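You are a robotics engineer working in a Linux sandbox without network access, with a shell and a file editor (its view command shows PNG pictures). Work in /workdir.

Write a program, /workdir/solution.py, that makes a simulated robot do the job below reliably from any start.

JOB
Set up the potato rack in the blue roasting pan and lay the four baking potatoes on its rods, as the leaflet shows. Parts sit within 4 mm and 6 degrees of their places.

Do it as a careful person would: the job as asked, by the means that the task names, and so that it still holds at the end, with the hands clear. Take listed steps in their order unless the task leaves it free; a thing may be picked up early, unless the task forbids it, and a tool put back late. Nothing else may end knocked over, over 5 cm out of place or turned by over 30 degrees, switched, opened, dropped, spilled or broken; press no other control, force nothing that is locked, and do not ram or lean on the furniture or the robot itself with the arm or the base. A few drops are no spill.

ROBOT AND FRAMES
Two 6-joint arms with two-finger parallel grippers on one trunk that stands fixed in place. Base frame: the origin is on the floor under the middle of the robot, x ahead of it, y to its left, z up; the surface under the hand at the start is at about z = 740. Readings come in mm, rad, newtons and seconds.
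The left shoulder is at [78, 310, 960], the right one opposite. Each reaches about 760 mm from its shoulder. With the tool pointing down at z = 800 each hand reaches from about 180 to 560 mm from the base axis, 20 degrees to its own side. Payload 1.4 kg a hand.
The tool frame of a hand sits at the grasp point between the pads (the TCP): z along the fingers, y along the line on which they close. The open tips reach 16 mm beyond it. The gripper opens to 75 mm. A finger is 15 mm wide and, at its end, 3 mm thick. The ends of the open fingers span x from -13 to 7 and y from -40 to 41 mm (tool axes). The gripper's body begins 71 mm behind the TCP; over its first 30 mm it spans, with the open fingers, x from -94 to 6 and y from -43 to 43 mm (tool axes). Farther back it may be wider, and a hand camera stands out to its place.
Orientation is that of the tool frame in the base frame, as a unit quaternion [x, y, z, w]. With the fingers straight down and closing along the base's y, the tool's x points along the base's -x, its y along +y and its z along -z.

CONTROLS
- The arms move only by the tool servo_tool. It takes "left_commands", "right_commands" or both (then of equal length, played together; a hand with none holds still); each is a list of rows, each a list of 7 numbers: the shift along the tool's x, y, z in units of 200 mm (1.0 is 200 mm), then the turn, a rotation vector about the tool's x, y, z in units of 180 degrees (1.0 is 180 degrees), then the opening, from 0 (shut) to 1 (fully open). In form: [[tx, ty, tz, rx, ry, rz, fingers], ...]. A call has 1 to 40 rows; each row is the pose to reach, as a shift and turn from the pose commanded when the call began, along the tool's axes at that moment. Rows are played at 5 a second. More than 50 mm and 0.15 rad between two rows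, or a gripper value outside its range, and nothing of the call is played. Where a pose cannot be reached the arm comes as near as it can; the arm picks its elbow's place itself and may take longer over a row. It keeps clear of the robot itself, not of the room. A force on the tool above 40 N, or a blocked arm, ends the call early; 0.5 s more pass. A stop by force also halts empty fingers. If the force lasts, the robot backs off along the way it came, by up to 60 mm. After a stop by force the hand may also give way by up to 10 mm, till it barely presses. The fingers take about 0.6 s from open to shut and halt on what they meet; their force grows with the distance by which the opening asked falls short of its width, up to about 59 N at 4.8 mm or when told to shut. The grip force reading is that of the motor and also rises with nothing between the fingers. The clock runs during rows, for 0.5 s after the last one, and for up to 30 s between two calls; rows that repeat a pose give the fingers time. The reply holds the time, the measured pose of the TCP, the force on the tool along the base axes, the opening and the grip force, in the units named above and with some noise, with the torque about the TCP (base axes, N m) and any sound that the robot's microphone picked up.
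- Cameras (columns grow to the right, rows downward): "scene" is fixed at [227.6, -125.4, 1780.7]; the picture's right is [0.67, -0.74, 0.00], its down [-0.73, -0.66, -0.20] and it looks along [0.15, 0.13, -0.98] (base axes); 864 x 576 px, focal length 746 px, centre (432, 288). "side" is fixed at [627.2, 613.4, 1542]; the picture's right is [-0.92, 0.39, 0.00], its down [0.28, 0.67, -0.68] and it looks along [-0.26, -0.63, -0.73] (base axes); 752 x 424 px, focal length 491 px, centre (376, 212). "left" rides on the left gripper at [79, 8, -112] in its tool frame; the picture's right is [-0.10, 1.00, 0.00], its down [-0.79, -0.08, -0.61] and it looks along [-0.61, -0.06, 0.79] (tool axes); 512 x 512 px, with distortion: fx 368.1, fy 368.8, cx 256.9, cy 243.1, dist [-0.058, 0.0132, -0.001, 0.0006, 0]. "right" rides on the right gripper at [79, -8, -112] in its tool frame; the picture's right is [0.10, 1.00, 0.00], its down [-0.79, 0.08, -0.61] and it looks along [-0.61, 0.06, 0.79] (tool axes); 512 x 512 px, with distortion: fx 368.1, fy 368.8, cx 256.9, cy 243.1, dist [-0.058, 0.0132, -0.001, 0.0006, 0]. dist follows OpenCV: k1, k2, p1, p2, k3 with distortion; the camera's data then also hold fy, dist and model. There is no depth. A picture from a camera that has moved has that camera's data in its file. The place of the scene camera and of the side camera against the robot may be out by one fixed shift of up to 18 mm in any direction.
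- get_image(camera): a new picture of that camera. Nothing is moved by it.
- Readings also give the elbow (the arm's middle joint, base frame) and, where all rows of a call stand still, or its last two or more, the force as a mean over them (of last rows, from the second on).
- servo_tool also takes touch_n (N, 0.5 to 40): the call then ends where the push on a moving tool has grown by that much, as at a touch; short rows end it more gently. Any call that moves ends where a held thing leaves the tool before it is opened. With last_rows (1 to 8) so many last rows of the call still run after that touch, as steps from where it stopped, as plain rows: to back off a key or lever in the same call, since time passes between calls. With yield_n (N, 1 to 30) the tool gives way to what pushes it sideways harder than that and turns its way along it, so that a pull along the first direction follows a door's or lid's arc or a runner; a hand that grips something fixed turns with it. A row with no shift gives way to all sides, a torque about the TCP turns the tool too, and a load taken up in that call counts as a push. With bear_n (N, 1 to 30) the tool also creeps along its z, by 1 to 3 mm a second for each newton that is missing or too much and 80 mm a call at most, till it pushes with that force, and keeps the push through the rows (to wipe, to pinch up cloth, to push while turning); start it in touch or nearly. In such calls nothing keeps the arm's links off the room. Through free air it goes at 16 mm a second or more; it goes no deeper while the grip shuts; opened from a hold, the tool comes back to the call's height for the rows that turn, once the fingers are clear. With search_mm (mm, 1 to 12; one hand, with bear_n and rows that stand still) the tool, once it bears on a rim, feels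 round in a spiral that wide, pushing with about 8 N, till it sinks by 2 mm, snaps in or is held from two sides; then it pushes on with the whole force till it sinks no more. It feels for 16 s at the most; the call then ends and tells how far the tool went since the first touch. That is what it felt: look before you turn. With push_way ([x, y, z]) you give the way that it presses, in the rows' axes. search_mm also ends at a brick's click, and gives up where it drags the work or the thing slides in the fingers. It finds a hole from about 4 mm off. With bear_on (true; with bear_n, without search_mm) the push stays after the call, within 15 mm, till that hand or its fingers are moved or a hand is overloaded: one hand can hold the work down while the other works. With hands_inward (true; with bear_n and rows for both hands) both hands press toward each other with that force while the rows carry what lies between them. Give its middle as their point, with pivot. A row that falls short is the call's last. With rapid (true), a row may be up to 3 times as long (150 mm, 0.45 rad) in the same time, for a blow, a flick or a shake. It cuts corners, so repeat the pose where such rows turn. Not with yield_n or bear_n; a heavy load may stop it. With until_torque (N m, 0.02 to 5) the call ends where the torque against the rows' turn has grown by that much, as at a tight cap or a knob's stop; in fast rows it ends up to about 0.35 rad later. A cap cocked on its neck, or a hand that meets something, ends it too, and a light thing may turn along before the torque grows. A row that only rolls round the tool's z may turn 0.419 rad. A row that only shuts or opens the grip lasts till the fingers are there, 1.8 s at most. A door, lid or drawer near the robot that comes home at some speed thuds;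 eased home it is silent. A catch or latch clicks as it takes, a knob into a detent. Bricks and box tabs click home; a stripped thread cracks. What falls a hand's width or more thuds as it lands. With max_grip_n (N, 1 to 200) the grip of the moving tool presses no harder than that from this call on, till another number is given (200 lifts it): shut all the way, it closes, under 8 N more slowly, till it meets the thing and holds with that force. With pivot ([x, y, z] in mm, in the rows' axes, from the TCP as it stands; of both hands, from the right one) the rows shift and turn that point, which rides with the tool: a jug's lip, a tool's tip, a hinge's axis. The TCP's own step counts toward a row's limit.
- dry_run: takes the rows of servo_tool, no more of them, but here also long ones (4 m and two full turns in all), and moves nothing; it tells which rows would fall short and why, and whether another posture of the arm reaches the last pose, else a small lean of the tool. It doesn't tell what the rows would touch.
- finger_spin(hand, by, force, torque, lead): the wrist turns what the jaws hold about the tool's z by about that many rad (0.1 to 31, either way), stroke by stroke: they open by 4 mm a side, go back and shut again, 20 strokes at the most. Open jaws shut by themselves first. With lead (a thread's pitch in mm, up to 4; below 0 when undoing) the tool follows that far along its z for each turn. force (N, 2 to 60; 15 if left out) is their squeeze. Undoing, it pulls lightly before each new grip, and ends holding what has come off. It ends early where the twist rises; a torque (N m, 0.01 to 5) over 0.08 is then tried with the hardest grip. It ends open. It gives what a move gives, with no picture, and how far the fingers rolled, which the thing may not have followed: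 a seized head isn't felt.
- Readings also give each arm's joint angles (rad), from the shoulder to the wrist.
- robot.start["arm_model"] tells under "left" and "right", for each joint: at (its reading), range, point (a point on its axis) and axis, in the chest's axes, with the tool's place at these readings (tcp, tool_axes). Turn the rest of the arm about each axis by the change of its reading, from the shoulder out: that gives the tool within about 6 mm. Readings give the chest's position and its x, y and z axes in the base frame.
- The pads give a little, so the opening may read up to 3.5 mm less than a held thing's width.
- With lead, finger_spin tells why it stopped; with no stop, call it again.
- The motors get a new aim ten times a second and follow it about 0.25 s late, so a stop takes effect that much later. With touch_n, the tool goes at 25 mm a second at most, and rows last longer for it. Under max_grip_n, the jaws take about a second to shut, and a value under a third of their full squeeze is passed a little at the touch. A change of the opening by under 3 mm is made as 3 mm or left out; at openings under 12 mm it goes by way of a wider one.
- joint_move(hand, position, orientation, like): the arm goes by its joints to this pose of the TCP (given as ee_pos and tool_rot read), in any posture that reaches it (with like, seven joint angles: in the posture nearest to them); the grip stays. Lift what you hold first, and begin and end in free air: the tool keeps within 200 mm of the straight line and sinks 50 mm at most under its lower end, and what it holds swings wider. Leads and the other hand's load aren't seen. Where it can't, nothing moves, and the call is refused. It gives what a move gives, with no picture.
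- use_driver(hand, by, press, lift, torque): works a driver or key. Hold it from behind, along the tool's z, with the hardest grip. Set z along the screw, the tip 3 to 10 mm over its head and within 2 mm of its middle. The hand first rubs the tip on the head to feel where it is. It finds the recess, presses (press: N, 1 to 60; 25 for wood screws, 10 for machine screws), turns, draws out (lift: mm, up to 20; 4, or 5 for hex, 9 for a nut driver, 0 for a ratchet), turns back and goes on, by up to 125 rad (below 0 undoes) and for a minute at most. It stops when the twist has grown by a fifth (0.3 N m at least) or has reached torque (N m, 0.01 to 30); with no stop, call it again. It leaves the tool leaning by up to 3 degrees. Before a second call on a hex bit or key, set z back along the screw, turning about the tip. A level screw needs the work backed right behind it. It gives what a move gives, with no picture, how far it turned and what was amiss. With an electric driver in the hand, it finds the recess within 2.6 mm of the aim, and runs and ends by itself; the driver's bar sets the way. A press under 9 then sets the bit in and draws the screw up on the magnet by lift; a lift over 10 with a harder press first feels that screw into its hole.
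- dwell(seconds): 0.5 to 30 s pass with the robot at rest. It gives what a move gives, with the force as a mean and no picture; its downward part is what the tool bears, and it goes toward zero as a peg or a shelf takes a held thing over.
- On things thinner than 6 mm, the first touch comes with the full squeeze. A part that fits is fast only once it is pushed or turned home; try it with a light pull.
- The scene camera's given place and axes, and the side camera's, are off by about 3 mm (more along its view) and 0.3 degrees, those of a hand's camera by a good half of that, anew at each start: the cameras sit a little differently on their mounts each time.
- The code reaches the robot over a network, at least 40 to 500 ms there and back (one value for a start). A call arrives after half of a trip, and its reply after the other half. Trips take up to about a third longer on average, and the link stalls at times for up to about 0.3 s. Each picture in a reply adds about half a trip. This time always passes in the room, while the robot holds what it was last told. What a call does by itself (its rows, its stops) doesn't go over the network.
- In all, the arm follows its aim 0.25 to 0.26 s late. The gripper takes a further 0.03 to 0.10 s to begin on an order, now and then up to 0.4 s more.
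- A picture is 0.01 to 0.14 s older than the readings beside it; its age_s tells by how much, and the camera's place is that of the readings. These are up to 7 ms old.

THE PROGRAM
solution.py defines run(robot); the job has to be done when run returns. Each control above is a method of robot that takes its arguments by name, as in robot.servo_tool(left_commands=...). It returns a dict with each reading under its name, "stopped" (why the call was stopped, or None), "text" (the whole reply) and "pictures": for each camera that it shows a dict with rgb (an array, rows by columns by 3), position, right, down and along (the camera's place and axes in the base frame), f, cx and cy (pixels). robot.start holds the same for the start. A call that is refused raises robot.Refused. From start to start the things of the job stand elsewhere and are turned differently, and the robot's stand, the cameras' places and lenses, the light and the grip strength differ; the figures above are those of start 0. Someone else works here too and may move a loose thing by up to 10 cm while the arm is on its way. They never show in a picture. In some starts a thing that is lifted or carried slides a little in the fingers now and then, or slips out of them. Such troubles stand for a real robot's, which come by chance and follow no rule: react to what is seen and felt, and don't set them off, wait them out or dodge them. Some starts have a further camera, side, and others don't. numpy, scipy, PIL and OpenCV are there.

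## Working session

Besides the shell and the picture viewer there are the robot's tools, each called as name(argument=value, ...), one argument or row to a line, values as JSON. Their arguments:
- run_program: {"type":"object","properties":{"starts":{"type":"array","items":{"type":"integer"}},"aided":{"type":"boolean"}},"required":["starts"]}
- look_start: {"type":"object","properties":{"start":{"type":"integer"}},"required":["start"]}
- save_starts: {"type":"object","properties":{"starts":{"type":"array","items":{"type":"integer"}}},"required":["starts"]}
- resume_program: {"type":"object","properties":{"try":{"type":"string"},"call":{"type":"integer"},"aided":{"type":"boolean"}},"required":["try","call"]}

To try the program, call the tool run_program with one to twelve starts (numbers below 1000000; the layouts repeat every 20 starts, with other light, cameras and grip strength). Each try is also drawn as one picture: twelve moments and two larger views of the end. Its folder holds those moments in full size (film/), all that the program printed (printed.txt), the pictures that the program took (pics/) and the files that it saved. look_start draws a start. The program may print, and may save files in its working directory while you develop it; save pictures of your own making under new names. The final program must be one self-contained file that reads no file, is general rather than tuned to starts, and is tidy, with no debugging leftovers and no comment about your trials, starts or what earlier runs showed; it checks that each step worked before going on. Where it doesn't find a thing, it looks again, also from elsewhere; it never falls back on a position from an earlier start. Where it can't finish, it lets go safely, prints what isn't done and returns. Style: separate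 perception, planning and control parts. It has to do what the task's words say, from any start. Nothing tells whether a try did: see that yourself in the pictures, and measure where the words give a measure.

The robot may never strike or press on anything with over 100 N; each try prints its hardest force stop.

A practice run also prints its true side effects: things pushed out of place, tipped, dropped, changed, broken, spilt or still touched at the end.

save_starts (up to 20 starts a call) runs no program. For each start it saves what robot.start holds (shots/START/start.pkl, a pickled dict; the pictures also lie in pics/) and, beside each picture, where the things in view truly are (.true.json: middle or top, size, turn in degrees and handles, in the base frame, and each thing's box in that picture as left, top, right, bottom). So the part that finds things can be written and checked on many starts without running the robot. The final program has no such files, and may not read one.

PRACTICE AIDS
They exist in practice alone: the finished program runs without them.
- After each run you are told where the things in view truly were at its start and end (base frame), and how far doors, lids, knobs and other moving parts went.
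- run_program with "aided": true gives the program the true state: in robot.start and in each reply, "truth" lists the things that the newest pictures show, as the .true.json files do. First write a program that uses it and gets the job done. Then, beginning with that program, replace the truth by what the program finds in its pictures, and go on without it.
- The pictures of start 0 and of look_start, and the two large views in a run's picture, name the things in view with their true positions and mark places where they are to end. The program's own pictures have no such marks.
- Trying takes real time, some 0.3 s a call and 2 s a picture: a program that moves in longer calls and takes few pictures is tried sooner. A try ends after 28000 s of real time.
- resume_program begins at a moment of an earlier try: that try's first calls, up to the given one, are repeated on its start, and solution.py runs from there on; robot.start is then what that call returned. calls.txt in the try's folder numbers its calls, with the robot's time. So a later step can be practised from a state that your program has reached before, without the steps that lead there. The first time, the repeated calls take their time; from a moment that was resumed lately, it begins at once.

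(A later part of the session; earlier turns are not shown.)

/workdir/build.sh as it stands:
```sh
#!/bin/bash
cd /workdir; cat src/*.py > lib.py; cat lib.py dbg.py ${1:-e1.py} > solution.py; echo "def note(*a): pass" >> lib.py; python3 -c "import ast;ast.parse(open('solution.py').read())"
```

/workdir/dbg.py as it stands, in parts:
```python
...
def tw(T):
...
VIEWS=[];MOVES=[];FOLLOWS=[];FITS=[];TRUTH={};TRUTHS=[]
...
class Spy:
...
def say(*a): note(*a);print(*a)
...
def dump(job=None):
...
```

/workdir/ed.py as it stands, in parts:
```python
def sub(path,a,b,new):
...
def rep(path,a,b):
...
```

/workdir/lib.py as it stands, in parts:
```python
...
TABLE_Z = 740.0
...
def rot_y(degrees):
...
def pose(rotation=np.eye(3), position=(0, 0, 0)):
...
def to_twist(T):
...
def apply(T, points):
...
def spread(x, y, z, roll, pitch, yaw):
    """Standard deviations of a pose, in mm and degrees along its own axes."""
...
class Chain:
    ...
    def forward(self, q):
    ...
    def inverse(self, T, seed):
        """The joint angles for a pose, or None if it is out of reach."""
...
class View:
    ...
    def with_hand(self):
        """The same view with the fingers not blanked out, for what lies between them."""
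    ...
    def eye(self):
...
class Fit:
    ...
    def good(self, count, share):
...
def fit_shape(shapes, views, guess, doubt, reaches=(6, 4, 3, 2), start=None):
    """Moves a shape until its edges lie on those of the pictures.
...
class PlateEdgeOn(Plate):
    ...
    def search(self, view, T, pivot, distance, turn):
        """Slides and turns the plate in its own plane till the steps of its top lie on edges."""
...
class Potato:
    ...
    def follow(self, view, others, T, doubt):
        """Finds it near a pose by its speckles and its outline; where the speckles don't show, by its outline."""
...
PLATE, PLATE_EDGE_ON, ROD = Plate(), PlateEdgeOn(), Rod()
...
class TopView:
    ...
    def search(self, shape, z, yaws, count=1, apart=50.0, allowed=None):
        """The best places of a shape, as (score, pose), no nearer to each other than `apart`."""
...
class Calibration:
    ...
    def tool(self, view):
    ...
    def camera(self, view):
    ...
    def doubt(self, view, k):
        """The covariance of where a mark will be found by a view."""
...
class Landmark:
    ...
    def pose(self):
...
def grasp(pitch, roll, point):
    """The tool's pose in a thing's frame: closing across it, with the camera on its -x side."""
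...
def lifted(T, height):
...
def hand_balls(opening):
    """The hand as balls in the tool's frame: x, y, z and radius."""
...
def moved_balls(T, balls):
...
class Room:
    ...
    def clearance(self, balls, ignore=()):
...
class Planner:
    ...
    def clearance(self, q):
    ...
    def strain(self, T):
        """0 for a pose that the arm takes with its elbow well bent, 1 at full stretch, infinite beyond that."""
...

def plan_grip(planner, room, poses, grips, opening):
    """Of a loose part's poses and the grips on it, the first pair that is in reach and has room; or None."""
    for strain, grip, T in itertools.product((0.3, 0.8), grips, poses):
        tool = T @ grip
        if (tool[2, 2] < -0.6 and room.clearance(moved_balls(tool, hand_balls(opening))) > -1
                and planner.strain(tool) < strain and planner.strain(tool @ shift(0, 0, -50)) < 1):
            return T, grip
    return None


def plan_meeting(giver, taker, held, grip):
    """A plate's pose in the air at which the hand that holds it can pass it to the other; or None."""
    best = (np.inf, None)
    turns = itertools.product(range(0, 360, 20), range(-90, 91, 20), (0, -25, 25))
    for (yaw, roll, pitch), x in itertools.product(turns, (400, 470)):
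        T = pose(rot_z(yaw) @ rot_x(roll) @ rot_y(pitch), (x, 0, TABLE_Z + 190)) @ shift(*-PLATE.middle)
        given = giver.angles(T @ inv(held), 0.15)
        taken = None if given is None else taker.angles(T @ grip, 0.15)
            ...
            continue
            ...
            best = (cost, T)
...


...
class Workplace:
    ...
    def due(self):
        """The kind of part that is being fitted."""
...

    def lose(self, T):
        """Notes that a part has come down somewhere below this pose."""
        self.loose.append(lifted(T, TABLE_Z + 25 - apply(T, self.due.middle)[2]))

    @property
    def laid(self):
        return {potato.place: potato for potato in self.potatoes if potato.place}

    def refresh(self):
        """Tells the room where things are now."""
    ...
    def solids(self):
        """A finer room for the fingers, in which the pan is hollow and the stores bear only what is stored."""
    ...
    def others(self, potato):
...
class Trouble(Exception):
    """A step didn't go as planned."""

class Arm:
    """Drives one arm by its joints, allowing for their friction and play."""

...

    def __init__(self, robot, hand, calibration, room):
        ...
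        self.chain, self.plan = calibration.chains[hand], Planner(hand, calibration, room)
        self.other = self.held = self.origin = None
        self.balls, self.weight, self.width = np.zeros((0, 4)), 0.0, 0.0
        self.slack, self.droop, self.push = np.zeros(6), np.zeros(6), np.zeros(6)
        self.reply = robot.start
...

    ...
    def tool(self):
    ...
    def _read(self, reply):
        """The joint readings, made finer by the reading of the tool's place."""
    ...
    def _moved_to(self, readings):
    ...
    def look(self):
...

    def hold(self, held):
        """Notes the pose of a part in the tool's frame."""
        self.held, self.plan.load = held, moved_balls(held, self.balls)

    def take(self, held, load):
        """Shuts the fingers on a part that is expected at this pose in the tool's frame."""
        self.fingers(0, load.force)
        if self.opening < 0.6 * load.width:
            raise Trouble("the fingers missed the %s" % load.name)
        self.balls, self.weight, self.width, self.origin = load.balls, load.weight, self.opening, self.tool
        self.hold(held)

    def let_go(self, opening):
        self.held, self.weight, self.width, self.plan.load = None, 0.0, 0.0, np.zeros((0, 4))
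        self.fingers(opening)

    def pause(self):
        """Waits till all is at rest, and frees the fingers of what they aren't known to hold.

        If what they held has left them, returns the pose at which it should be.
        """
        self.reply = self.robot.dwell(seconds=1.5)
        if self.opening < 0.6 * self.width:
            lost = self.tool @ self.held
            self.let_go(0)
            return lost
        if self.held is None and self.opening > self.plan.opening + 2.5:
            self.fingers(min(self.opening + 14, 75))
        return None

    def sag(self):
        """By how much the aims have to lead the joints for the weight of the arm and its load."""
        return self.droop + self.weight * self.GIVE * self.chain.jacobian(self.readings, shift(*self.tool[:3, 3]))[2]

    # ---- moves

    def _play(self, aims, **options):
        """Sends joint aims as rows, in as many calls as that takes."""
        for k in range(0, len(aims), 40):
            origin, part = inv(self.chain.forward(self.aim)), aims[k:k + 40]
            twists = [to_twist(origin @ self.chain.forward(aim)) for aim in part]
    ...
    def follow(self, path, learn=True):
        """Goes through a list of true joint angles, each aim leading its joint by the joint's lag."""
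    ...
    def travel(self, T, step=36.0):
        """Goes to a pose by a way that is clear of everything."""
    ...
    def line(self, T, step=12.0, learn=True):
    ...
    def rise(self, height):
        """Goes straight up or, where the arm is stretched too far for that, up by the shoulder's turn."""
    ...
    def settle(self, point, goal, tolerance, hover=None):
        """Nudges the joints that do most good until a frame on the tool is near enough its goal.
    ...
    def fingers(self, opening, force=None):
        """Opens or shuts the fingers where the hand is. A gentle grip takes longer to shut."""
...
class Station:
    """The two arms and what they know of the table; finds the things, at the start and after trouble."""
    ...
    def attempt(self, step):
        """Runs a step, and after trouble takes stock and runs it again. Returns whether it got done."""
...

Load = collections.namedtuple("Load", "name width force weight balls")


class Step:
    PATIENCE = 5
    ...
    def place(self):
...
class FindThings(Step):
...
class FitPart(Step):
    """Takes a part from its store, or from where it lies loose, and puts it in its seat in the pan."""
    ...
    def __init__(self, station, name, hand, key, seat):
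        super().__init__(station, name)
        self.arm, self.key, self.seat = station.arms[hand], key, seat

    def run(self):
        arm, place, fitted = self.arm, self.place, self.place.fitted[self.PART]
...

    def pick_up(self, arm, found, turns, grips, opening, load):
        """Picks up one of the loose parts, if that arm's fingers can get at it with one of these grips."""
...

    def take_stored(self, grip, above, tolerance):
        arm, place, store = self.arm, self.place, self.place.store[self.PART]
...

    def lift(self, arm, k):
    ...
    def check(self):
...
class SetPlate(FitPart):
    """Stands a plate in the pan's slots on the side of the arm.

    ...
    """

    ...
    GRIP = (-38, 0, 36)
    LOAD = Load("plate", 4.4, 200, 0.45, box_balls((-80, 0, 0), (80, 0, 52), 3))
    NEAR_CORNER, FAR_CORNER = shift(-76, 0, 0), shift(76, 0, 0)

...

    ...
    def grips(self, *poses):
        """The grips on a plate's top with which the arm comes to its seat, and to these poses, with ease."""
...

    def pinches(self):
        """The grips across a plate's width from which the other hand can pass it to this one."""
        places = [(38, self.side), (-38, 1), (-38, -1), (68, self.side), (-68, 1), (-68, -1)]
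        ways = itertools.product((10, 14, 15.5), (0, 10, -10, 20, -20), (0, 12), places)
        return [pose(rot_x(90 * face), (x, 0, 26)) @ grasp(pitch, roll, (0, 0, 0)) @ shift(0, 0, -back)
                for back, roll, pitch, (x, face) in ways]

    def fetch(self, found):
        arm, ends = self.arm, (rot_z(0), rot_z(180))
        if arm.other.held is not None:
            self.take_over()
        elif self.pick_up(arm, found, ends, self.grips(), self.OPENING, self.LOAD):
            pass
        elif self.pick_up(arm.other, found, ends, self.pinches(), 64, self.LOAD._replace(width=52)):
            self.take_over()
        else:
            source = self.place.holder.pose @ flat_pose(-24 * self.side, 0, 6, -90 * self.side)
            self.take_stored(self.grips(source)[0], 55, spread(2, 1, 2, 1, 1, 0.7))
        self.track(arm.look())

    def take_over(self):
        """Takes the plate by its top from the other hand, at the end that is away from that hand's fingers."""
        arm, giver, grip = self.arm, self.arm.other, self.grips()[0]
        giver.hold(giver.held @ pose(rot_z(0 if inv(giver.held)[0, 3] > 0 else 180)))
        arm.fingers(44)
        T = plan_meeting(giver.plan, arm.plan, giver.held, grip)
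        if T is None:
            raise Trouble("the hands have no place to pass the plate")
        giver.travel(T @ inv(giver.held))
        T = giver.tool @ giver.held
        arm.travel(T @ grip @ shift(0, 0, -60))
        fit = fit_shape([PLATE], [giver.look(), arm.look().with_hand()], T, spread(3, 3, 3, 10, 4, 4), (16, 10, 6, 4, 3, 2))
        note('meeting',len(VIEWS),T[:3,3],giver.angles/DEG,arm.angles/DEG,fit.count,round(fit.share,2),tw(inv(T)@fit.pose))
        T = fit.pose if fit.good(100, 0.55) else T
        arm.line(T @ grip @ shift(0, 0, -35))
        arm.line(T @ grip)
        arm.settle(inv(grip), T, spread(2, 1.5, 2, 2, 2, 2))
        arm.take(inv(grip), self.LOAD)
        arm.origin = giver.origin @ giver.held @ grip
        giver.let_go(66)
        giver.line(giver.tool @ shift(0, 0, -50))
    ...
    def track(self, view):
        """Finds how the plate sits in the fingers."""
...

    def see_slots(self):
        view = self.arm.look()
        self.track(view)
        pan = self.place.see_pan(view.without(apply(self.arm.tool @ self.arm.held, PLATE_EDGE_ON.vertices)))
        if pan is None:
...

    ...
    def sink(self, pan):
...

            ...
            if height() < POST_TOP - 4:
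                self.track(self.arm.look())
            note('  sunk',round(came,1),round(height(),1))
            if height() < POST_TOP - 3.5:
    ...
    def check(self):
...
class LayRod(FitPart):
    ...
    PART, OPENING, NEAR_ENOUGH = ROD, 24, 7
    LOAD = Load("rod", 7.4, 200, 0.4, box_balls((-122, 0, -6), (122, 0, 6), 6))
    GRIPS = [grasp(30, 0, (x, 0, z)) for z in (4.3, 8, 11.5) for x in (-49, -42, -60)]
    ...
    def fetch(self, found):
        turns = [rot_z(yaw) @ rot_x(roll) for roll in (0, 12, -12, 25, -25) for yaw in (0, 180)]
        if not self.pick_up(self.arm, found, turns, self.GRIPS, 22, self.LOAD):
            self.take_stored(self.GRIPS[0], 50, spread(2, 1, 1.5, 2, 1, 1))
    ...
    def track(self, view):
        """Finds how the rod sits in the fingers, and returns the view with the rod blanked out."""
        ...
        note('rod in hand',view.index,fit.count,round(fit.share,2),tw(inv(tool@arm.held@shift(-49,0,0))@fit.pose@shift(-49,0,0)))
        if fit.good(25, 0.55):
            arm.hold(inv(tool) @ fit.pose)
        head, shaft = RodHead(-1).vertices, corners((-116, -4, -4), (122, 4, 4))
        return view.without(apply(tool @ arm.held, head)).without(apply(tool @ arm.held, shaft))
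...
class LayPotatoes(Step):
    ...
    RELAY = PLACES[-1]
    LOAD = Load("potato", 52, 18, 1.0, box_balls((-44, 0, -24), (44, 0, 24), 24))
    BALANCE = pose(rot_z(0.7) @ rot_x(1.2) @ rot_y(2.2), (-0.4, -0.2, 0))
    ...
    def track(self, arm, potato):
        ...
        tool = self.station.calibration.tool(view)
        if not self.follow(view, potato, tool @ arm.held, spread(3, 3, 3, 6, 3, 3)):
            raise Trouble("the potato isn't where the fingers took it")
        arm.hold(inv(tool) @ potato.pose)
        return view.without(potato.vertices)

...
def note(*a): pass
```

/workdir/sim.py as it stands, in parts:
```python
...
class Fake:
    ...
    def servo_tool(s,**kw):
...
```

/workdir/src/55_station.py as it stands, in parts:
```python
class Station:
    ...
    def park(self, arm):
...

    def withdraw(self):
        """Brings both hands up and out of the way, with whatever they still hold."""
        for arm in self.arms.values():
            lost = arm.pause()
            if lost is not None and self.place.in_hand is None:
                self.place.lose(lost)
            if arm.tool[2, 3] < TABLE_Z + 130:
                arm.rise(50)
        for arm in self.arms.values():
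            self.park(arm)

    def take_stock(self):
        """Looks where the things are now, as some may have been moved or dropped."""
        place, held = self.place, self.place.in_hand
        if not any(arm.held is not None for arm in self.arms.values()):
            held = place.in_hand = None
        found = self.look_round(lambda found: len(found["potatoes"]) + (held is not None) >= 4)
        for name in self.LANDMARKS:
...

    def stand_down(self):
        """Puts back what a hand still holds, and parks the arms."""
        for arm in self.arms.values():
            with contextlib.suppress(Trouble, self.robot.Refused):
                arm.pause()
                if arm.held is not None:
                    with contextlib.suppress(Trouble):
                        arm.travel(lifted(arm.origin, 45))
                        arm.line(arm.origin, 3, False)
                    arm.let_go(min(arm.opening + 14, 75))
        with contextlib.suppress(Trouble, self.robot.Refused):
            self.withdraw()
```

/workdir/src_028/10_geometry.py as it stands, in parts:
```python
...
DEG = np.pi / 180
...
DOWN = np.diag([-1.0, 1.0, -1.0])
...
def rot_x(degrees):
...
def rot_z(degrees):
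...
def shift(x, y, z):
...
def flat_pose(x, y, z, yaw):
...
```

View /workdir/v/a.png

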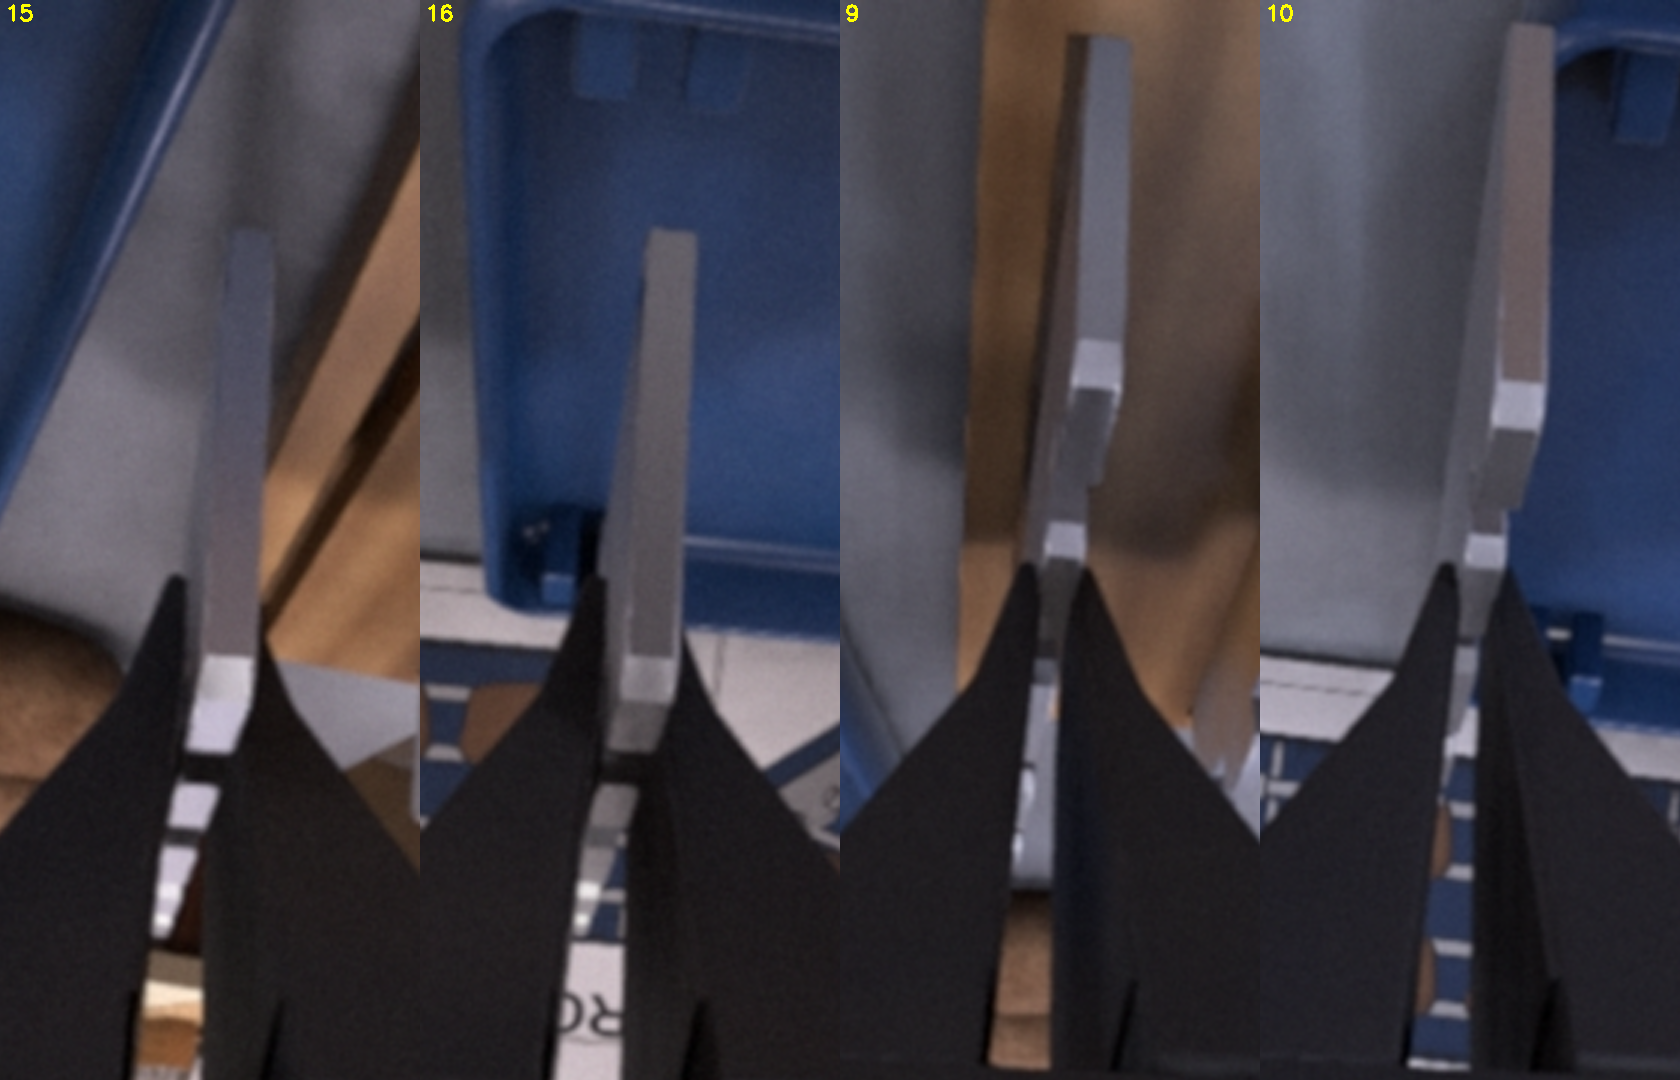

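```bash
cd /workdir && sed -n '/^def fit_held_rod/,/^class Skin/p' src/25_things.py | head -40; sed -n '/^class Potato:/,$p' src/25_things.py
```

```text
def fit_held_rod(view, T):
    """Finds a rod in the fingers of the hand that took the picture, by its two heads.

    The near head is close to the camera. The far one is the first bright ridge along the shaft,
    in the slit between the fingers.
    """
    head, doubt = RodHead(-1), spread(1.5, 1, 1.5, 0.01, 0.01, 0.01)
    sight = unit(([-119, 0, 0] - apply(inv(T), view.eye)) * [1, 0, 1])
    grid = itertools.product(np.arange(-8, 8.1, 2), np.arange(-2.8, 2.9, 0.35), np.arange(-12, 12.1, 0.35))
    moves = np.array(list(grid)) @ [sight, [0, 1, 0], np.cross(sight, [0, 1, 0])]
    scores = head.scores(view, T, moves) * (1 - 0.01 * norm(moves, axis=1))
    T = fit_shape([head], [view], T @ shift(*moves[scores.argmax()]), doubt, (4, 3, 2)).pose
    poses = [T @ shift(-119, 0, 0) @ pose(rot_y(angle)) @ shift(119, 0, 0) for angle in np.arange(11, -8, -0.1)]
    pixels = view.project([[apply(P, (119, y, np.sqrt(49 - y * y))) for P in poses]
                           for y in np.array([-1, -2, -3]) * SIDE[view.name]])
    ridge = -gaussian_filter1d(np.log(view.sample(pixels).mean((0, 2)) + 20), 2.5, order=2)
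    if ridge.max() < 0.008:
        return Fit(T)
    first = np.argmax(ridge > 0.008)
    return fit_shape([head], [view], poses[first + ridge[first:first + 12].argmax()], doubt, (3, 2))


class Skin(Shape):
class Potato:
    """One potato: its pose, its skin and, once it lies on the rods, its place there.

    While a hand has it, `close_up` is its skin as that hand sees it.
    """

    def __init__(self, T):
        self.pose, self.place, self.fits = T, None, False
        self.skin, self.close_up = Skin(), None

    @property
    def known(self):
        return bool(self.skin.patches)

    @property
    def on_rack(self):
        return self.pose[2, 3] > TABLE_Z + 45

    @property
    def vertices(self):
        return apply(self.pose, POTATO.vertices)

    def recognise(self, view, others):
        """Finds it by its outline alone, whichever way round and up it lies, and learns its skin."""
        outline = [Masked(POTATO, self._apart(view, others))]
        for rolls, doubt, share in (([POTATO_ROLL], spread(10, 10, 2, 0.3, 0.3, 10), 0.8),
                                    ([POTATO_ROLL, -15, 165, 195], spread(10, 10, 3, 10, 4, 10), 0.55)):
            guesses = [level(self.pose) @ pose(rot_z(yaw) @ rot_x(roll)) for yaw in (0, 180) for roll in rolls]
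            fit = max((fit_shape(outline, [view], T, doubt, (30, 20, 12, 8, 5, 3, 2)) for T in guesses),
                      key=lambda fit: fit.count)
            if fit.good(40, share):
                self.pose = fit.pose
                self.skin.learn(view, fit.pose)
                return True
        return False

    def follow(self, view, others, T, doubt):
        """Finds it near a pose by its speckles and its outline; where the speckles don't show, by its outline."""
        skin, outline = self.close_up or self.skin, Masked(POTATO, self._apart(view, others))
        view = self._apart(view, [other for other in others
                                  if norm(other.pose[:3, 3] - view.eye) < norm(T[:3, 3] - view.eye)])
        rough = fit_shape([outline], [view], T, np.minimum(doubt, spread(20, 20, 20, 1, 2, 20)), (30, 20, 12, 8, 5))
        starts = [rough.pose @ pose(rot_x(roll)) for roll in (0, 10, -10, 20, -20, 30, -30)]
        starts.insert(rough.good(40, 0.6), T)
        fits = []
        for start in starts:
            start = fit_shape([skin], [view], start, spread(1.5, 1.5, 1.5, 6, 3, 3), (12, 6)).pose
            fit = fit_shape([skin, outline], [view], T, doubt, (5, 3, 2), start)
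            if fit.good(40, 0.3) and fit_shape([skin], [view], fit.pose, doubt / 100, (2,)).good(12, 0.3):
                self.pose = fit.pose
                return True
            fits.append(fit)
        best = max(fits, key=lambda fit: fit.count)
        if not best.good(45, 0.25) and not fit_shape([outline], [view], best.pose, doubt / 100, (3,)).good(30, 0.45):
            return False
        self.pose = best.pose
        return True

    @staticmethod
    def _apart(view, others):
        for other in others:
            view = view.without(other.vertices, 10)
        return view


def pan_vertices():
    loops = []
    for t in np.linspace(0, np.pi / 2, 4):
        c, s = 1 - np.cos(t), 1 - np.sin(t)
        for inset, z in ((2.5 * c, 28 - 2.5 * s), (1.2 + 6.4 * c, 6.4 * s)):
            for k, (sx, sy) in enumerate([(1, 1), (-1, 1), (-1, -1), (1, -1)]):
                a = (k + np.linspace(0, 1, 7)) * np.pi / 2
                loops.append(np.c_[sx * 72.6 + (12.4 - inset) * np.cos(a),
                                   sy * 122.6 + (12.4 - inset) * np.sin(a), np.full(7, z)])
    return np.vstack(loops)


def potato_vertices(count=1500):
    """A potato, with x along it and y across its width: an ellipsoid scaled by a polynomial."""
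    k = np.arange(count) + 0.5
    x, turn = 1 - 2 * k / count, k * np.pi * (3 - 5 ** 0.5)
    u = np.c_[x, np.sqrt(1 - x * x) * np.cos(turn), np.sqrt(1 - x * x) * np.sin(turn)]
    powers = [(i, j, n - i - j) for n in (7, 8) for i in range(n + 1) for j in range(n + 1 - i)]
    scale = sum(c * np.prod(u ** p, axis=1) for c, p in zip(POTATO_TERMS, powers))
    return u * scale[:, None] * [44, 27, 21]


def potato_normals(count):
    points, surface = potato_vertices(count), potato_vertices(3000)
    near = [surface[norm(surface - point, axis=1) < 7] for point in points]
    normals = np.array([np.linalg.svd(patch - patch.mean(0))[2][2] for patch in near])
    return normals * np.sign((normals * points).sum(1, keepdims=True))


PAN_FLOOR, POST_TOP, ROD_SEAT, POTATO_SEAT = 3.5, 24.3, 47.5, 69.4
POTATO_HEIGHT, POTATO_ROLL = 20.3, 13.0
POTATO_AXES = pose(rot_z(0.6) @ rot_y(-1.3) @ rot_x(-0.5))
NOTCHES = (-55, -21, 21, 55)
HOLDER_SLOTS = (-24, 24)
REST_PLACES = (-49.5, -16.5, 16.5, 49.5)
POTATO_TERMS = (
    0.026, 0.001, -0.157, 0.066, -0.064, -0.092, 0.033, 0.001, 0.004, 0.203, -0.228, -0.244, -0.292, -0.110,
    -0.042, -0.128, 0.456, 0.369, -0.316, -0.001, -0.032, 0.079, 0.001, 0.548, 0.063, -0.019, -0.150, 0.460,
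    -0.069, 0.050, -0.177, 0.046, -0.040, 0.076, 0.125, 0.024, 0.959, 0.060, 4.534, 0.060, 6.312, 0.108, 3.971,
    0.037, 0.997, -0.047, -0.169, 0.413, 0.430, 0.511, 0.377, 0.159, 0.016, 4.698, 0.105, 12.982, 0.478, 13.149,
    0.020, 4.208, 0.127, 0.422, -0.033, -0.282, -0.176, 0.050, 7.969, 0.028, 15.637, 0.188, 7.494, 0.289, 0.090,
    0.556, 0.132, 4.524, -0.195, 4.853, -0.151, -0.064, 0.907)

PAN_BOXES = [((-85, -135, 0), (85, 135, PAN_FLOOR))] + [
    (np.minimum(flip * near, flip * far), np.maximum(flip * near, flip * far))
    for flip in np.array([(1, 1, 1), (1, -1, 1), (-1, 1, 1), (-1, -1, 1)])
    for near, far in (((80, 0, 0), (85, 135, 28)), ((0, 130, 0), (85, 135, 28)), ((66, 99, 0), (85, 121, POST_TOP)))]
PAN_OUTLINE = Coloured(pan_vertices(), 1, 0.25)
PAN = (PanRim(pan_vertices(), 1, 0.25), PostTops())
HOLDER = (Wooden(((-38, -88, 0), (38, 88, 18))).covered(((x - 5, -83, 18), (x + 5, 83, 61)) for x in HOLDER_SLOTS),)
REST = (Wooden(((-74.8, -65.5, 0), (74.8, 65.5, 7)), *(((x - 5.3, -63.6, 7), (x + 5.3, 63.6, 22)) for x in (-65, 65)))
        .covered(((-125, y - 6.5, 17), (125, y + 6.5, 27)) for y in REST_PLACES),)
PLATE, PLATE_EDGE_ON, ROD = Plate(), PlateEdgeOn(), Rod()
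POTATO = Coloured(potato_vertices(), -1, 0.25)


class TopView:
    """A picture laid flat on a level, for finding things by their colour and outline."""

    CELL = 2.5

    def __init__(self, view, low, high, z):
        self.view, self.z = view, z
        xs, ys = (np.arange(a, b, self.CELL) for a, b in zip(low, high))
        self.places = np.stack(np.meshgrid(xs, ys, [z], indexing="ij"), -1)[:, :, 0]
        pixels = view.project(self.places)
        self.known = view.shows(pixels) & ((self.places - view.eye) @ view.pose[:3, 2] > 20)
        self.tint = blueness(view.sample(pixels, cv2.GaussianBlur(view.image, (0, 0), 0.8)))

    def footprint(self, vertices, T, size):
        """The cells that a convex thing hides, in a square of that size round its place."""
        points = apply(T, vertices)
        eye = self.view.eye if self.view.name in HANDS else T[:3, 3] + [0, 0, 1e4]
        flat = eye + (points - eye) * ((self.z - eye[2]) / np.minimum(points[:, 2] - eye[2], -1))[:, None]
        cells = ((flat - T[:3, 3])[:, 1::-1] / self.CELL + size // 2) * 16
        mask = np.zeros((size, size), np.uint8)
        return cv2.fillConvexPoly(mask, cv2.convexHull(cells.astype(np.int32)), 1, shift=4)

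    def scores(self, shape, z, yaws):
        """For each cell the best agreement (up to 1) of the shape's outline there, and its yaw."""
        colour = np.clip((shape.hue * self.tint - 0.2) / 0.08, -1, 1).astype(np.float32)
        if shape.covers:
            colour = cv2.morphologyEx(colour, cv2.MORPH_CLOSE, cv2.getStructuringElement(cv2.MORPH_ELLIPSE, (7, 7)))
        colour *= self.known
        size = 2 * int(np.abs(shape.vertices[:, :2]).max() * 1.3 / self.CELL + 16) + 1
        middle, brush = self.places.mean((0, 1)), cv2.getStructuringElement(cv2.MORPH_ELLIPSE, (9, 9))
        best, best_yaw = np.full(colour.shape, -1.0), np.zeros(colour.shape)
        for yaw in yaws:
            T = flat_pose(middle[0], middle[1], z, yaw)
            body = self.footprint(shape.vertices, T, size)
            inner, outer = body - cv2.erode(body, brush), cv2.dilate(body, brush) - body
            kernel = (inner / max(inner.sum(), 1) - outer / max(outer.sum(), 1)).astype(np.float32) / 2
            score = cv2.filter2D(colour, -1, kernel, borderType=cv2.BORDER_CONSTANT)
            best_yaw[score > best] = yaw
            best = np.maximum(best, score)
        return best, best_yaw

    def search(self, shape, z, yaws, count=1, apart=50.0, allowed=None):
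        """The best places of a shape, as (score, pose), no nearer to each other than `apart`."""
        score, yaw = self.scores(shape, z, yaws)
        if allowed is not None:
            score[~allowed(self.places)] = -1
        found = []
        for _ in range(count):
            cell = np.unravel_index(score.argmax(), score.shape)
            found.append((score[cell], flat_pose(*self.places[cell][:2], z, yaw[cell])))
            score[norm(self.places - self.places[cell], axis=2) < apart] = -1
        return found
```

```bash
cd /workdir && python3 - <<'E'
import glob,re,numpy as np
n=0;bad=[];big=[]
for f in sorted(glob.glob('runs/02[3-9]_start*/log.txt')):
    tot=np.zeros(6);last=-9
    for l in open(f):
        if l.startswith('rod in hand'):
            w=l.split();i,c,s=int(w[3]),int(w[4]),float(w[5]);v=np.array(l[l.index('[')+1:l.index(']')].split(),float);n+=1
            if c<25 or s<0.55: bad.append((f[5:17],i,c,s))
            elif abs(v[4])>4 or np.linalg.norm(v[:3])>4: big.append((f[5:17],i,v[[0,2,4]].tolist()))
print(n,len(bad),bad[:30]);print(len(big),big[:30])
n=0;big=[]
for f in sorted(glob.glob('runs/02[3-9]_start*/log.txt')):
    for l in open(f):
        if l.startswith('plate in hand'):
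            w=l.split();i=int(w[3]);v=np.array(l[l.index('[')+1:l.index(']')].split(),float);n+=1
            if abs(v[4])>3 or np.linalg.norm(v[:3])>4: big.append((f[5:17],i,v[[0,2,4]].tolist()))
print(n,len(big),big[:30])
E
```

```text
522 0 []
5 [('023_start42/', 23, [0.19, -0.52, 4.5]), ('023_start52/', 30, [-3.9, 1.03, 1.6]), ('023_start52/', 31, [0.14, -0.25, 4.8]), ('025_start42/', 25, [-3.52, -1.35, 1.0]), ('027_start53/', 37, [0.09, 1.23, 4.5])]
453 24 [('023_start43/', 9, [3.82, 2.14, -0.56]), ('023_start45/', 10, [1.05, -0.89, 4.32]), ('023_start45/', 17, [4.09, 0.87, -0.87]), ('023_start53/', 14, [-7.39, -23.56, 5.14]), ('023_start53/', 15, [3.52, -2.74, 2.68]), ('024_start42/', 21, [-0.78, -10.54, 4.14]), ('024_start42/', 22, [3.62, -2.09, -0.67]), ('026_start43/', 9, [3.99, -1.8, -0.28]), ('026_start51/', 9, [3.57, 1.99, -0.5]), ('027_start45/', 17, [0.62, -0.55, 4.05]), ('027_start58/', 16, [-7.32, -23.26, 5.32]), ('027_start58/', 17, [3.19, -2.44, 3.51]), ('028_start5/l', 15, [4.27, -0.29, -0.16]), ('028_start8/l', 15, [1.88, 3.55, -0.76]), ('028_start8/l', 20, [0.04, -10.38, -0.64]), ('029_start1/l', 16, [5.22, -2.0, -0.45]), ('029_start5/l', 12, [4.16, 4.36, -0.85]), ('029_start5/l', 21, [3.9, -1.51, -0.53]), ('029_start9/l', 10, [-8.25, -23.57, 11.49]), ('029_start9/l', 51, [-0.82, 0.56, 5.18]), ('029_start9/l', 66, [-1.69, 0.83, 8.41]), ('029_start9/l', 67, [6.64, -3.59, 1.22]), ('029_start9/l', 68, [1.19, 5.13, 10.79]), ('029_start9/l', 70, [-9.05, -6.89, 2.65])]
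```

```bash
cd /workdir && cat ed.py && python3 - <<'E'
exec(open('ed.py').read())
ST='src/55_station.py'
rep(A,'''        self.other = self.held = self.origin = None
        self.balls, self.weight, self.width = np.zeros((0, 4)), 0.0, 0.0
''','''        self.other = self.load = self.held = self.taken = self.origin = None
        self.trust = 0
''')
sub(A,'    def hold(self, held):','    def sag(self):','''    def hold(self, held):
        """Notes the pose of the load in the tool's frame; None says that it wasn't found there."""
        if held is not None:
            self.held, self.plan.load = held, moved_balls(held, self.load.balls)
        if held is None or norm(to_twist(held @ inv(self.taken)) / spread(12, 12, 12, 25, 20, 20)) > 1:
            self.trust = 0
            raise Trouble("the %s has slid in the fingers" % self.load.name)

    def take(self, held, load):
        """Shuts the fingers on a load that is expected at this pose in the tool's frame."""
        self.fingers(0, load.force)
        if not load.thinnest < self.opening < load.thickest:
            raise Trouble("the fingers didn't get hold of the %s" % load.name)
        self.load, self.taken, self.origin, self.trust = load, held, self.tool @ held, 2
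        self.hold(held)

    def let_go(self, opening):
        self.load, self.held, self.plan.load = None, None, np.zeros((0, 4))
        self.fingers(opening)

    def put_back(self):
        """Lowers the load to where it was taken, or till it rests on something, and lets go. Returns its pose."""
        T = min((self.origin @ inv(held) for held in (self.held, self.taken)),
                key=lambda T: self.plan.strain(lifted(T, 50)) > 1)
        self.travel(lifted(T, 50))
        for height in range(40, -4, -4):
            self.line(lifted(T, height), 4, False)
            if self.tool[2, 3] > T[2, 3] + height + 6:
                break
        self.let_go(min(self.opening + 14, 75))
        return self.origin

    @property
    def has_lost_load(self):
        return self.load is not None and self.opening < self.load.thinnest

    def pause(self):
        """Waits till all is at rest, and frees the fingers of what they aren't known to hold.

        If the load has left them, returns the pose at which it should be.
        """
        self.reply = self.robot.dwell(seconds=1.5)
        self._moved_to(self._read(self.reply))
        if self.has_lost_load:
            lost = self.tool @ self.held
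            self.let_go(0)
            return lost
        if self.load is None and self.opening > self.plan.opening + 2.5:
            self.fingers(min(self.opening + 14, 75))
        return None

''')
rep(A,'''        return self.droop + self.weight * self.GIVE''','''        weight = 0.0 if self.load is None else self.load.weight
        return self.droop + weight * self.GIVE''')
rep(A,'''            if self.opening < 0.6 * self.width:
                raise Trouble("what the %s hand held has left it" % self.hand)''','''            if self.has_lost_load:
                raise Trouble("the %s has left the fingers" % self.load.name)''')
rep(A,'''class Arm:
''','''Load = collections.namedtuple("Load", "name thinnest thickest force weight balls")


class Arm:
''')
rep(J,'''Load = collections.namedtuple("Load", "name width force weight balls")


''','''
''')
rep(J,'Load("plate", 4.4, 200,','Load("plate", 2.6, 6.5, 200,')
rep(J,'Load("rod", 7.4, 200,','Load("rod", 4.5, 10, 200,')
rep(J,'Load("potato", 52, 18,','Load("potato", 32, 64, 18,')
sub(ST,'    def withdraw(self):','    def take_stock','''    def withdraw(self):
        """Brings both hands up and out of the way. What they hold goes back if their grip is in doubt."""
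        for arm in self.arms.values():
            lost, arm.trust = arm.pause(), arm.trust - 1
            if arm.load is not None and arm.trust <= 0:
                lost = arm.put_back()
            if lost is not None:
                self.place.lose(lost)
            if arm.tool[2, 3] < TABLE_Z + 130:
                arm.rise(50)
        for arm in self.arms.values():
            self.park(arm)

''')
rep(ST,'''        if not any(arm.held is not None for arm in self.arms.values()):
            held = place.in_hand = None
''','')
sub(ST,'    def stand_down(self):',None,'''    def stand_down(self):
        """Puts back what a hand still holds, and parks the arms."""
        for _ in range(3):
            with contextlib.suppress(Trouble, self.robot.Refused):
                for arm in self.arms.values():
                    arm.trust = 0
                self.withdraw()
                return


''')
sub(W,'    def lose(self, T):','    @property\n    def laid','''    def lose(self, T):
        """Notes that what was in a hand has come down somewhere below this pose."""
        if self.in_hand is None:
            self.loose.append(lifted(T, TABLE_Z + 25 - apply(T, self.due.middle)[2]))
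        self.in_hand = None
        self.refresh()

''')
E
tail -30 src/55_station.py
```

```text
def sub(path,a,b,new):
    s=open(path).read();i=s.index(a);j=s.index(b,i) if b else len(s);open(path,'w').write(s[:i]+new+s[j:])
def rep(path,a,b):
    s=open(path).read();assert a in s,a;open(path,'w').write(s.replace(a,b))
G,V,T,C,S,P,W,A,J=('src/%s.py'%n for n in ('10_geometry','20_view','25_things','30_calib','35_scene','40_plan','45_world','50_arm','60_job'))
            potatoes.append(laid[0] if laid else Potato(T))
        place.potatoes = potatoes[:4]
        place.refresh()
        self.locate(min(self.arms.values(), key=lambda arm: arm.held is not None), place.pan)

    def attempt(self, step):
        """Runs a step, and after trouble takes stock and runs it again. Returns whether it got done."""
        for tries in range(step.PATIENCE):
            try:
                if tries:
                    self.withdraw()
                if tries and self.place is not None:
                    self.take_stock()
                step.run()
                return True
            except (Trouble, self.robot.Refused) as trouble:
                print("Trouble with %s: %s" % (step.name, trouble))
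                note('TROUBLE',step.name,trouble,len(VIEWS))
        return False

    def stand_down(self):
        """Puts back what a hand still holds, and parks the arms."""
        for _ in range(3):
            with contextlib.suppress(Trouble, self.robot.Refused):
                for arm in self.arms.values():
                    arm.trust = 0
                self.withdraw()
                return
```

```bash
cd /workdir && python3 - <<'E'
exec(open('ed.py').read())
ST='src/55_station.py'
rep(W,'''        if self.in_hand is None:
            self.loose.append(lifted(T, TABLE_Z + 25 - apply(T, self.due.middle)[2]))
        self.in_hand = None
''','''        if self.in_hand is None:
            self.loose.append(lifted(T, TABLE_Z + 25 - apply(T, self.due.middle)[2]))
        else:
            self.potatoes, self.in_hand = self.others(self.in_hand), None
''')
sub(P,'def plan_grip(','def plan_meeting','''def at_rest(room, T):
    """The pose near T in which a plate that has fallen over bears on what lies under it."""
    balls = np.array([(x, 0, z, 2.5) for x in np.linspace(-77.5, 77.5, 32) for z in np.linspace(2.5, 49.5, 11)])
    best = (np.inf, T)
    for roll, yaw in itertools.product(range(-12, 13, 2), (0, 1, -1, 2.5, -2.5)):
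        turned = T @ pose(rot_x(roll) @ rot_z(yaw), PLATE.middle) @ shift(*-PLATE.middle)
        height = -12.0
        for _ in range(8):
            height -= min(room.clearance(moved_balls(lifted(turned, height), balls)), 0)
        best = min(best, (height + 0.1 * abs(roll) + 0.3 * abs(yaw), lifted(turned, height)), key=lambda pair: pair[0])
    return best[1]


def plan_grip(planner, room, poses, grips, openings):
    """Of a loose part's poses and the grips on it, the first pair that is in reach and leaves the fingers
    room at all these openings; or None."""
    balls = np.vstack([hand_balls(opening) for opening in openings])
    for strain, grip, T in itertools.product((0.3, 0.8), grips, poses):
        tool = T @ grip
        if (tool[2, 2] < -0.6 and room.clearance(moved_balls(tool, balls)) > -1.2
                and planner.strain(tool) < strain and planner.strain(tool @ shift(0, 0, -50)) < 1):
            return T, grip
    return None


''')
rep(J,'''        self.arm, self.key, self.seat = station.arms[hand], key, seat
''','''        self.arm, self.key, self.seat = station.arms[hand], key, seat
        self.depths = itertools.cycle((1.5, 3.5, 0))
''')
sub(J,'    def pick_up(','    def take_stored','''    def pick_up(self, arm, found, turns, grips, openings, load):
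        """Picks up one of the loose parts, if that arm's fingers can get at it with one of these grips."""
        for k in found:
            poses = [self.place.loose[k] @ pose(R) for R in turns]
            way = plan_grip(arm.plan, self.place.solids(), poses, grips, openings)
            note('grip plan',arm.hand,way and tw(way[1]@inv(pose(DOWN))))
            if way is not None:
                T, grip = way
                arm.fingers(openings[0])
                arm.travel(T @ grip @ shift(0, 0, -50))
                arm.line(T @ grip @ shift(0, 0, -9))
                arm.settle(np.eye(4), T @ grip @ shift(0, 0, -9), spread(2, 1.2, 1.2, 1, 2, 2))
                arm.line(T @ grip @ shift(0, 0, next(self.depths)), 4, False)
                note('down',tw(inv(T@grip)@arm.tool))
                arm.take(inv(grip), load)
                note('opening',arm.opening)
                self.lift(arm, k)
                return True
        return False

''')
rep(J,'''    NEAR_CORNER, FAR_CORNER = shift(-76''','''    ACROSS = LOAD._replace(thinnest=45, thickest=53.5)
    NEAR_CORNER, FAR_CORNER = shift(-76''')
sub(J,'    def pinches(self):','    def see_slots','''    def pinches(self):
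        """The grips across a plate's width from which the other hand can pass it to this one."""
        places = [(38, self.side), (-38, 1), (-38, -1), (68, self.side), (-68, 1), (-68, -1)]
        ways = itertools.product((10, 14.5), (0, 6, -6, 12, -12), (0, 12), places)
        return [pose(rot_x(90 * face), (x, 0, 26)) @ grasp(pitch, roll, (0, 0, 0)) @ shift(0, 0, -back)
                for back, roll, pitch, (x, face) in ways]

    def fetch(self, found):
        arm, place, ends = self.arm, self.place, (rot_z(0), rot_z(180))
        slot = place.holder.pose @ flat_pose(-24 * self.side, 0, 6, -90 * self.side)
        fallen = [k for k in found if abs(place.loose[k][2, 2]) < 0.45]
        for k in fallen:
            place.loose[k] = at_rest(place.solids(), place.loose[k])
            note('at rest',tw(inv(place.pan.pose)@place.loose[k]@shift(*PLATE.middle)),np.arccos(place.loose[k][2,2])/DEG)
        urgent = [k for k in fallen if not place.stored[PLATE] or place.over_pan(apply(place.loose[k], PLATE.middle))]
        if arm.other.held is not None or self.pick_up(arm.other, urgent, ends, self.pinches(), (66, 58, 50), self.ACROSS):
            self.take_over(slot)
        elif not self.pick_up(arm, found, ends, self.grips(), [self.OPENING], self.LOAD):
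            self.take_stored(self.grips(slot)[0], 55, spread(2, 1, 2, 1, 1, 0.7))
        held = self.find_in_hand(arm.look())
        if held is not None:
            arm.hold(held)

    def take_over(self, slot):
        """Takes the plate by its top from the other hand, at the end that is away from that hand's fingers."""
        arm, giver, grip = self.arm, self.arm.other, self.grips()[0]
        given = giver.held @ pose(rot_z(0 if inv(giver.held)[0, 3] > 0 else 180))
        arm.fingers(44)
        T = plan_meeting(giver.plan, arm.plan, given, grip)
        if T is None:
            raise Trouble("the hands have no place to pass the plate")
        giver.travel(T @ inv(given))
        T = giver.tool @ given
        arm.travel(T @ grip @ shift(0, 0, -60))
        fit = fit_shape([PLATE], [giver.look(), arm.look().with_hand()], T, spread(3, 3, 3, 10, 4, 4), (16, 10, 6, 4, 3, 2))
        note('meeting',len(VIEWS),T[:3,3],giver.angles/DEG,arm.angles/DEG,fit.count,round(fit.share,2),tw(inv(T)@fit.pose))
        T = fit.pose if fit.good(100, 0.55) else T
        arm.line(T @ grip @ shift(0, 0, -35))
        arm.line(T @ grip)
        arm.settle(inv(grip), T, spread(2, 1.5, 2, 2, 2, 2))
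        arm.take(inv(grip), self.LOAD)
        arm.origin = slot
        giver.let_go(66)
        giver.line(giver.tool @ shift(0, 0, -50))
        self.station.park(giver)

    def find_in_hand(self, view):
        """The plate's pose in the tool's frame, or None if it isn't seen near where it was."""
        arm, calibration = self.arm, self.station.calibration
        view, tool = view.with_hand(), calibration.tool(view)
        view.pose = calibration.camera(view)
        for (distance, turn), aside in itertools.product(((10, 10), (28, 18)), (0, 1.5, -1.5, 3, -3)):
            T = PLATE_EDGE_ON.search(view, tool @ arm.held @ shift(0, aside, 0), self.GRIP, distance, turn)
            fit = fit_shape([PLATE_EDGE_ON], [view], T, spread(1, 0.7, 1, 0.3, 1, 0.3), (3, 2, 2))
            if fit.good(100, 0.6):
                note('plate in hand',view.index,fit.count,round(fit.share,2),tw(inv(tool@arm.held@shift(*self.GRIP))@fit.pose@shift(*self.GRIP)))
                return inv(tool) @ fit.pose
        return None

''')
rep(J,'''        view = self.arm.look()
        self.track(view)
''','''        view = self.arm.look()
        self.arm.hold(self.find_in_hand(view))
''')
rep(J,'''                self.track(self.arm.look())
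            note('  sunk',''','''                self.arm.hold(self.find_in_hand(self.arm.look()))
            note('  sunk',''')
rep(J,'self.GRIPS, 22, self.LOAD','self.GRIPS, [22], self.LOAD')
rep(J,'''        if fit.good(25, 0.55):
            arm.hold(inv(tool) @ fit.pose)
''','''        arm.hold(inv(tool) @ fit.pose if fit.good(25, 0.55) else None)
''')
rep(J,'''        if not self.follow(view, potato, tool @ arm.held, spread(3, 3, 3, 6, 3, 3)):
            raise Trouble("the potato isn't where the fingers took it")
        arm.hold(inv(tool) @ potato.pose)
''','''        found = self.follow(view, potato, tool @ arm.held, spread(3, 3, 3, 6, 3, 3))
        arm.hold(inv(tool) @ potato.pose if found else None)
''')
rep(W,'''    def lose(self, T):''','''    def over_pan(self, point):
        return (np.abs(apply(inv(self.pan.pose), point)[:2]) < (85, 135)).all()

    def lose(self, T):''')
E
grep -n "def spread" -A4 src/10_geometry.py; python3 - <<'E'
import glob,numpy as np
# first in-hand potato offsets and later jumps
vals=[]
for f in sorted(glob.glob('/workdir/runs/02[367]_start*/log.txt')):
    L=[l for l in open(f) if not l.startswith('   fit')]
    for k,l in enumerate(L):
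        if l.startswith('MOVE '):
            tot=np.zeros(6);n=0;mx=0
            for m in L[k+1:]:
                if m.startswith(('sunk','MOVE','TROUBLE')): break
                if m.startswith('potato'):
                    n+=1
                    if n>=3:
                        v=np.array(m[m.index('[')+1:m.index(']')].split(),float);tot+=v
            vals.append(np.r_[tot,np.linalg.norm(tot/[12,12,12,25,20,20])])
vals=np.array(vals);np.set_printoptions(precision=1,suppress=True);print(len(vals));print(vals[np.argsort(-vals[:,6])[:8]])
E
```

```text
88:def spread(x, y, z, roll, pitch, yaw):
89-    """Standard deviations of a pose, in mm and degrees along its own axes."""
90-    return np.array([x, y, z, roll * DEG, pitch * DEG, yaw * DEG])
91-
92-
98
[[208.2 154.6 -79.6  17.6  -9.  -96.9  23.1]
 [ 59.8  -1.8 101.8   0.6  -1.8   0.3   9.8]
 [-53.1 -13.  -84.8  -4.6   9.   -0.4   8.4]
 [  1.7   1.2   3.8   6.8   1.3  -2.8   0.5]
 [  0.6  -0.7   4.3   0.3   4.2   0.1   0.4]
 [ -1.3   0.9   3.6   0.5  -2.2   0.1   0.3]
 [ -1.6   0.1  -3.5  -3.4  -0.2   0.6   0.3]
 [ -0.3   1.2   3.4   3.6  -0.2  -0.9   0.3]]
```

```bash
cd /workdir && cat > e6.py <<'E'
import traceback
def run(robot):
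    try:
        st=Station(Spy(robot));st.attempt(FindThings(st,'find'));rng=np.random.default_rng(int(abs(st.place.pan.pose[0,3])*100))
        steps=[SetPlate(st,'right'),SetPlate(st,'left')]
        k=int(rng.random()<0.3);todo={steps[k]:'topple',steps[1-k]:'slide'}
        lift=FitPart.lift;take=Arm.take;cur=[]
        def take_(arm,held,load):
            if todo.get(steps[0])=='slide' and load is SetPlate.LOAD:
                del todo[steps[0]];P=arm.tool@held;say('INJECT slide',arm.hand)
                arm.line(P@shift(*SetPlate.GRIP)@pose(rot_y(-7),(3,0,23))@shift(*-np.array(SetPlate.GRIP))@inv(held))
            take(arm,held,load)
        def lift_(s,arm,j):
            lift(s,arm,j)
            if todo.get(s)=='topple':
                del todo[s];T=arm.tool@arm.held;sgn=np.sign(T[0,1]);tilt=rng.uniform(14,24)
                arm.line(T@shift(0,sgn*rng.uniform(0,5),-rng.uniform(22,32))@pose(rot_x(-sgn*tilt))@inv(arm.held),12,False)
                arm.reply=arm.robot.servo_tool(**{arm.hand+'_commands':[[0,0,0,0,0,0,0.4]]*3+[[0,0,-0.2,0,0,0,0.4]]*3+[[0,0,-0.2,0,0,0,0]]*3+[[0,0,0,0,0,0,0]]*0})
                arm._moved_to(arm._read(arm.reply));arm.aim=arm.chain.inverse(arm.chain.forward(arm.aim)@shift(0,0,-40),arm.aim)
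                say('INJECT topple',arm.hand,round(tilt));raise Trouble('injected')
        FitPart.lift=lift_;Arm.take=take_
        while steps and st.attempt(steps[0]): steps.pop(0)
        st.stand_down();say('left to do',len(steps))
    except Exception: say(traceback.format_exc())
    finally: dump()
E
./build.sh e6.py && cat simrun.py | head -30
```

```text
import sys,runpy,sim
F=sim.Fake(int(sys.argv[1]));F.dwell=lambda seconds:dict(F.r,stopped=None,text='')
runpy.run_path('solution.py')['run'](F)
```

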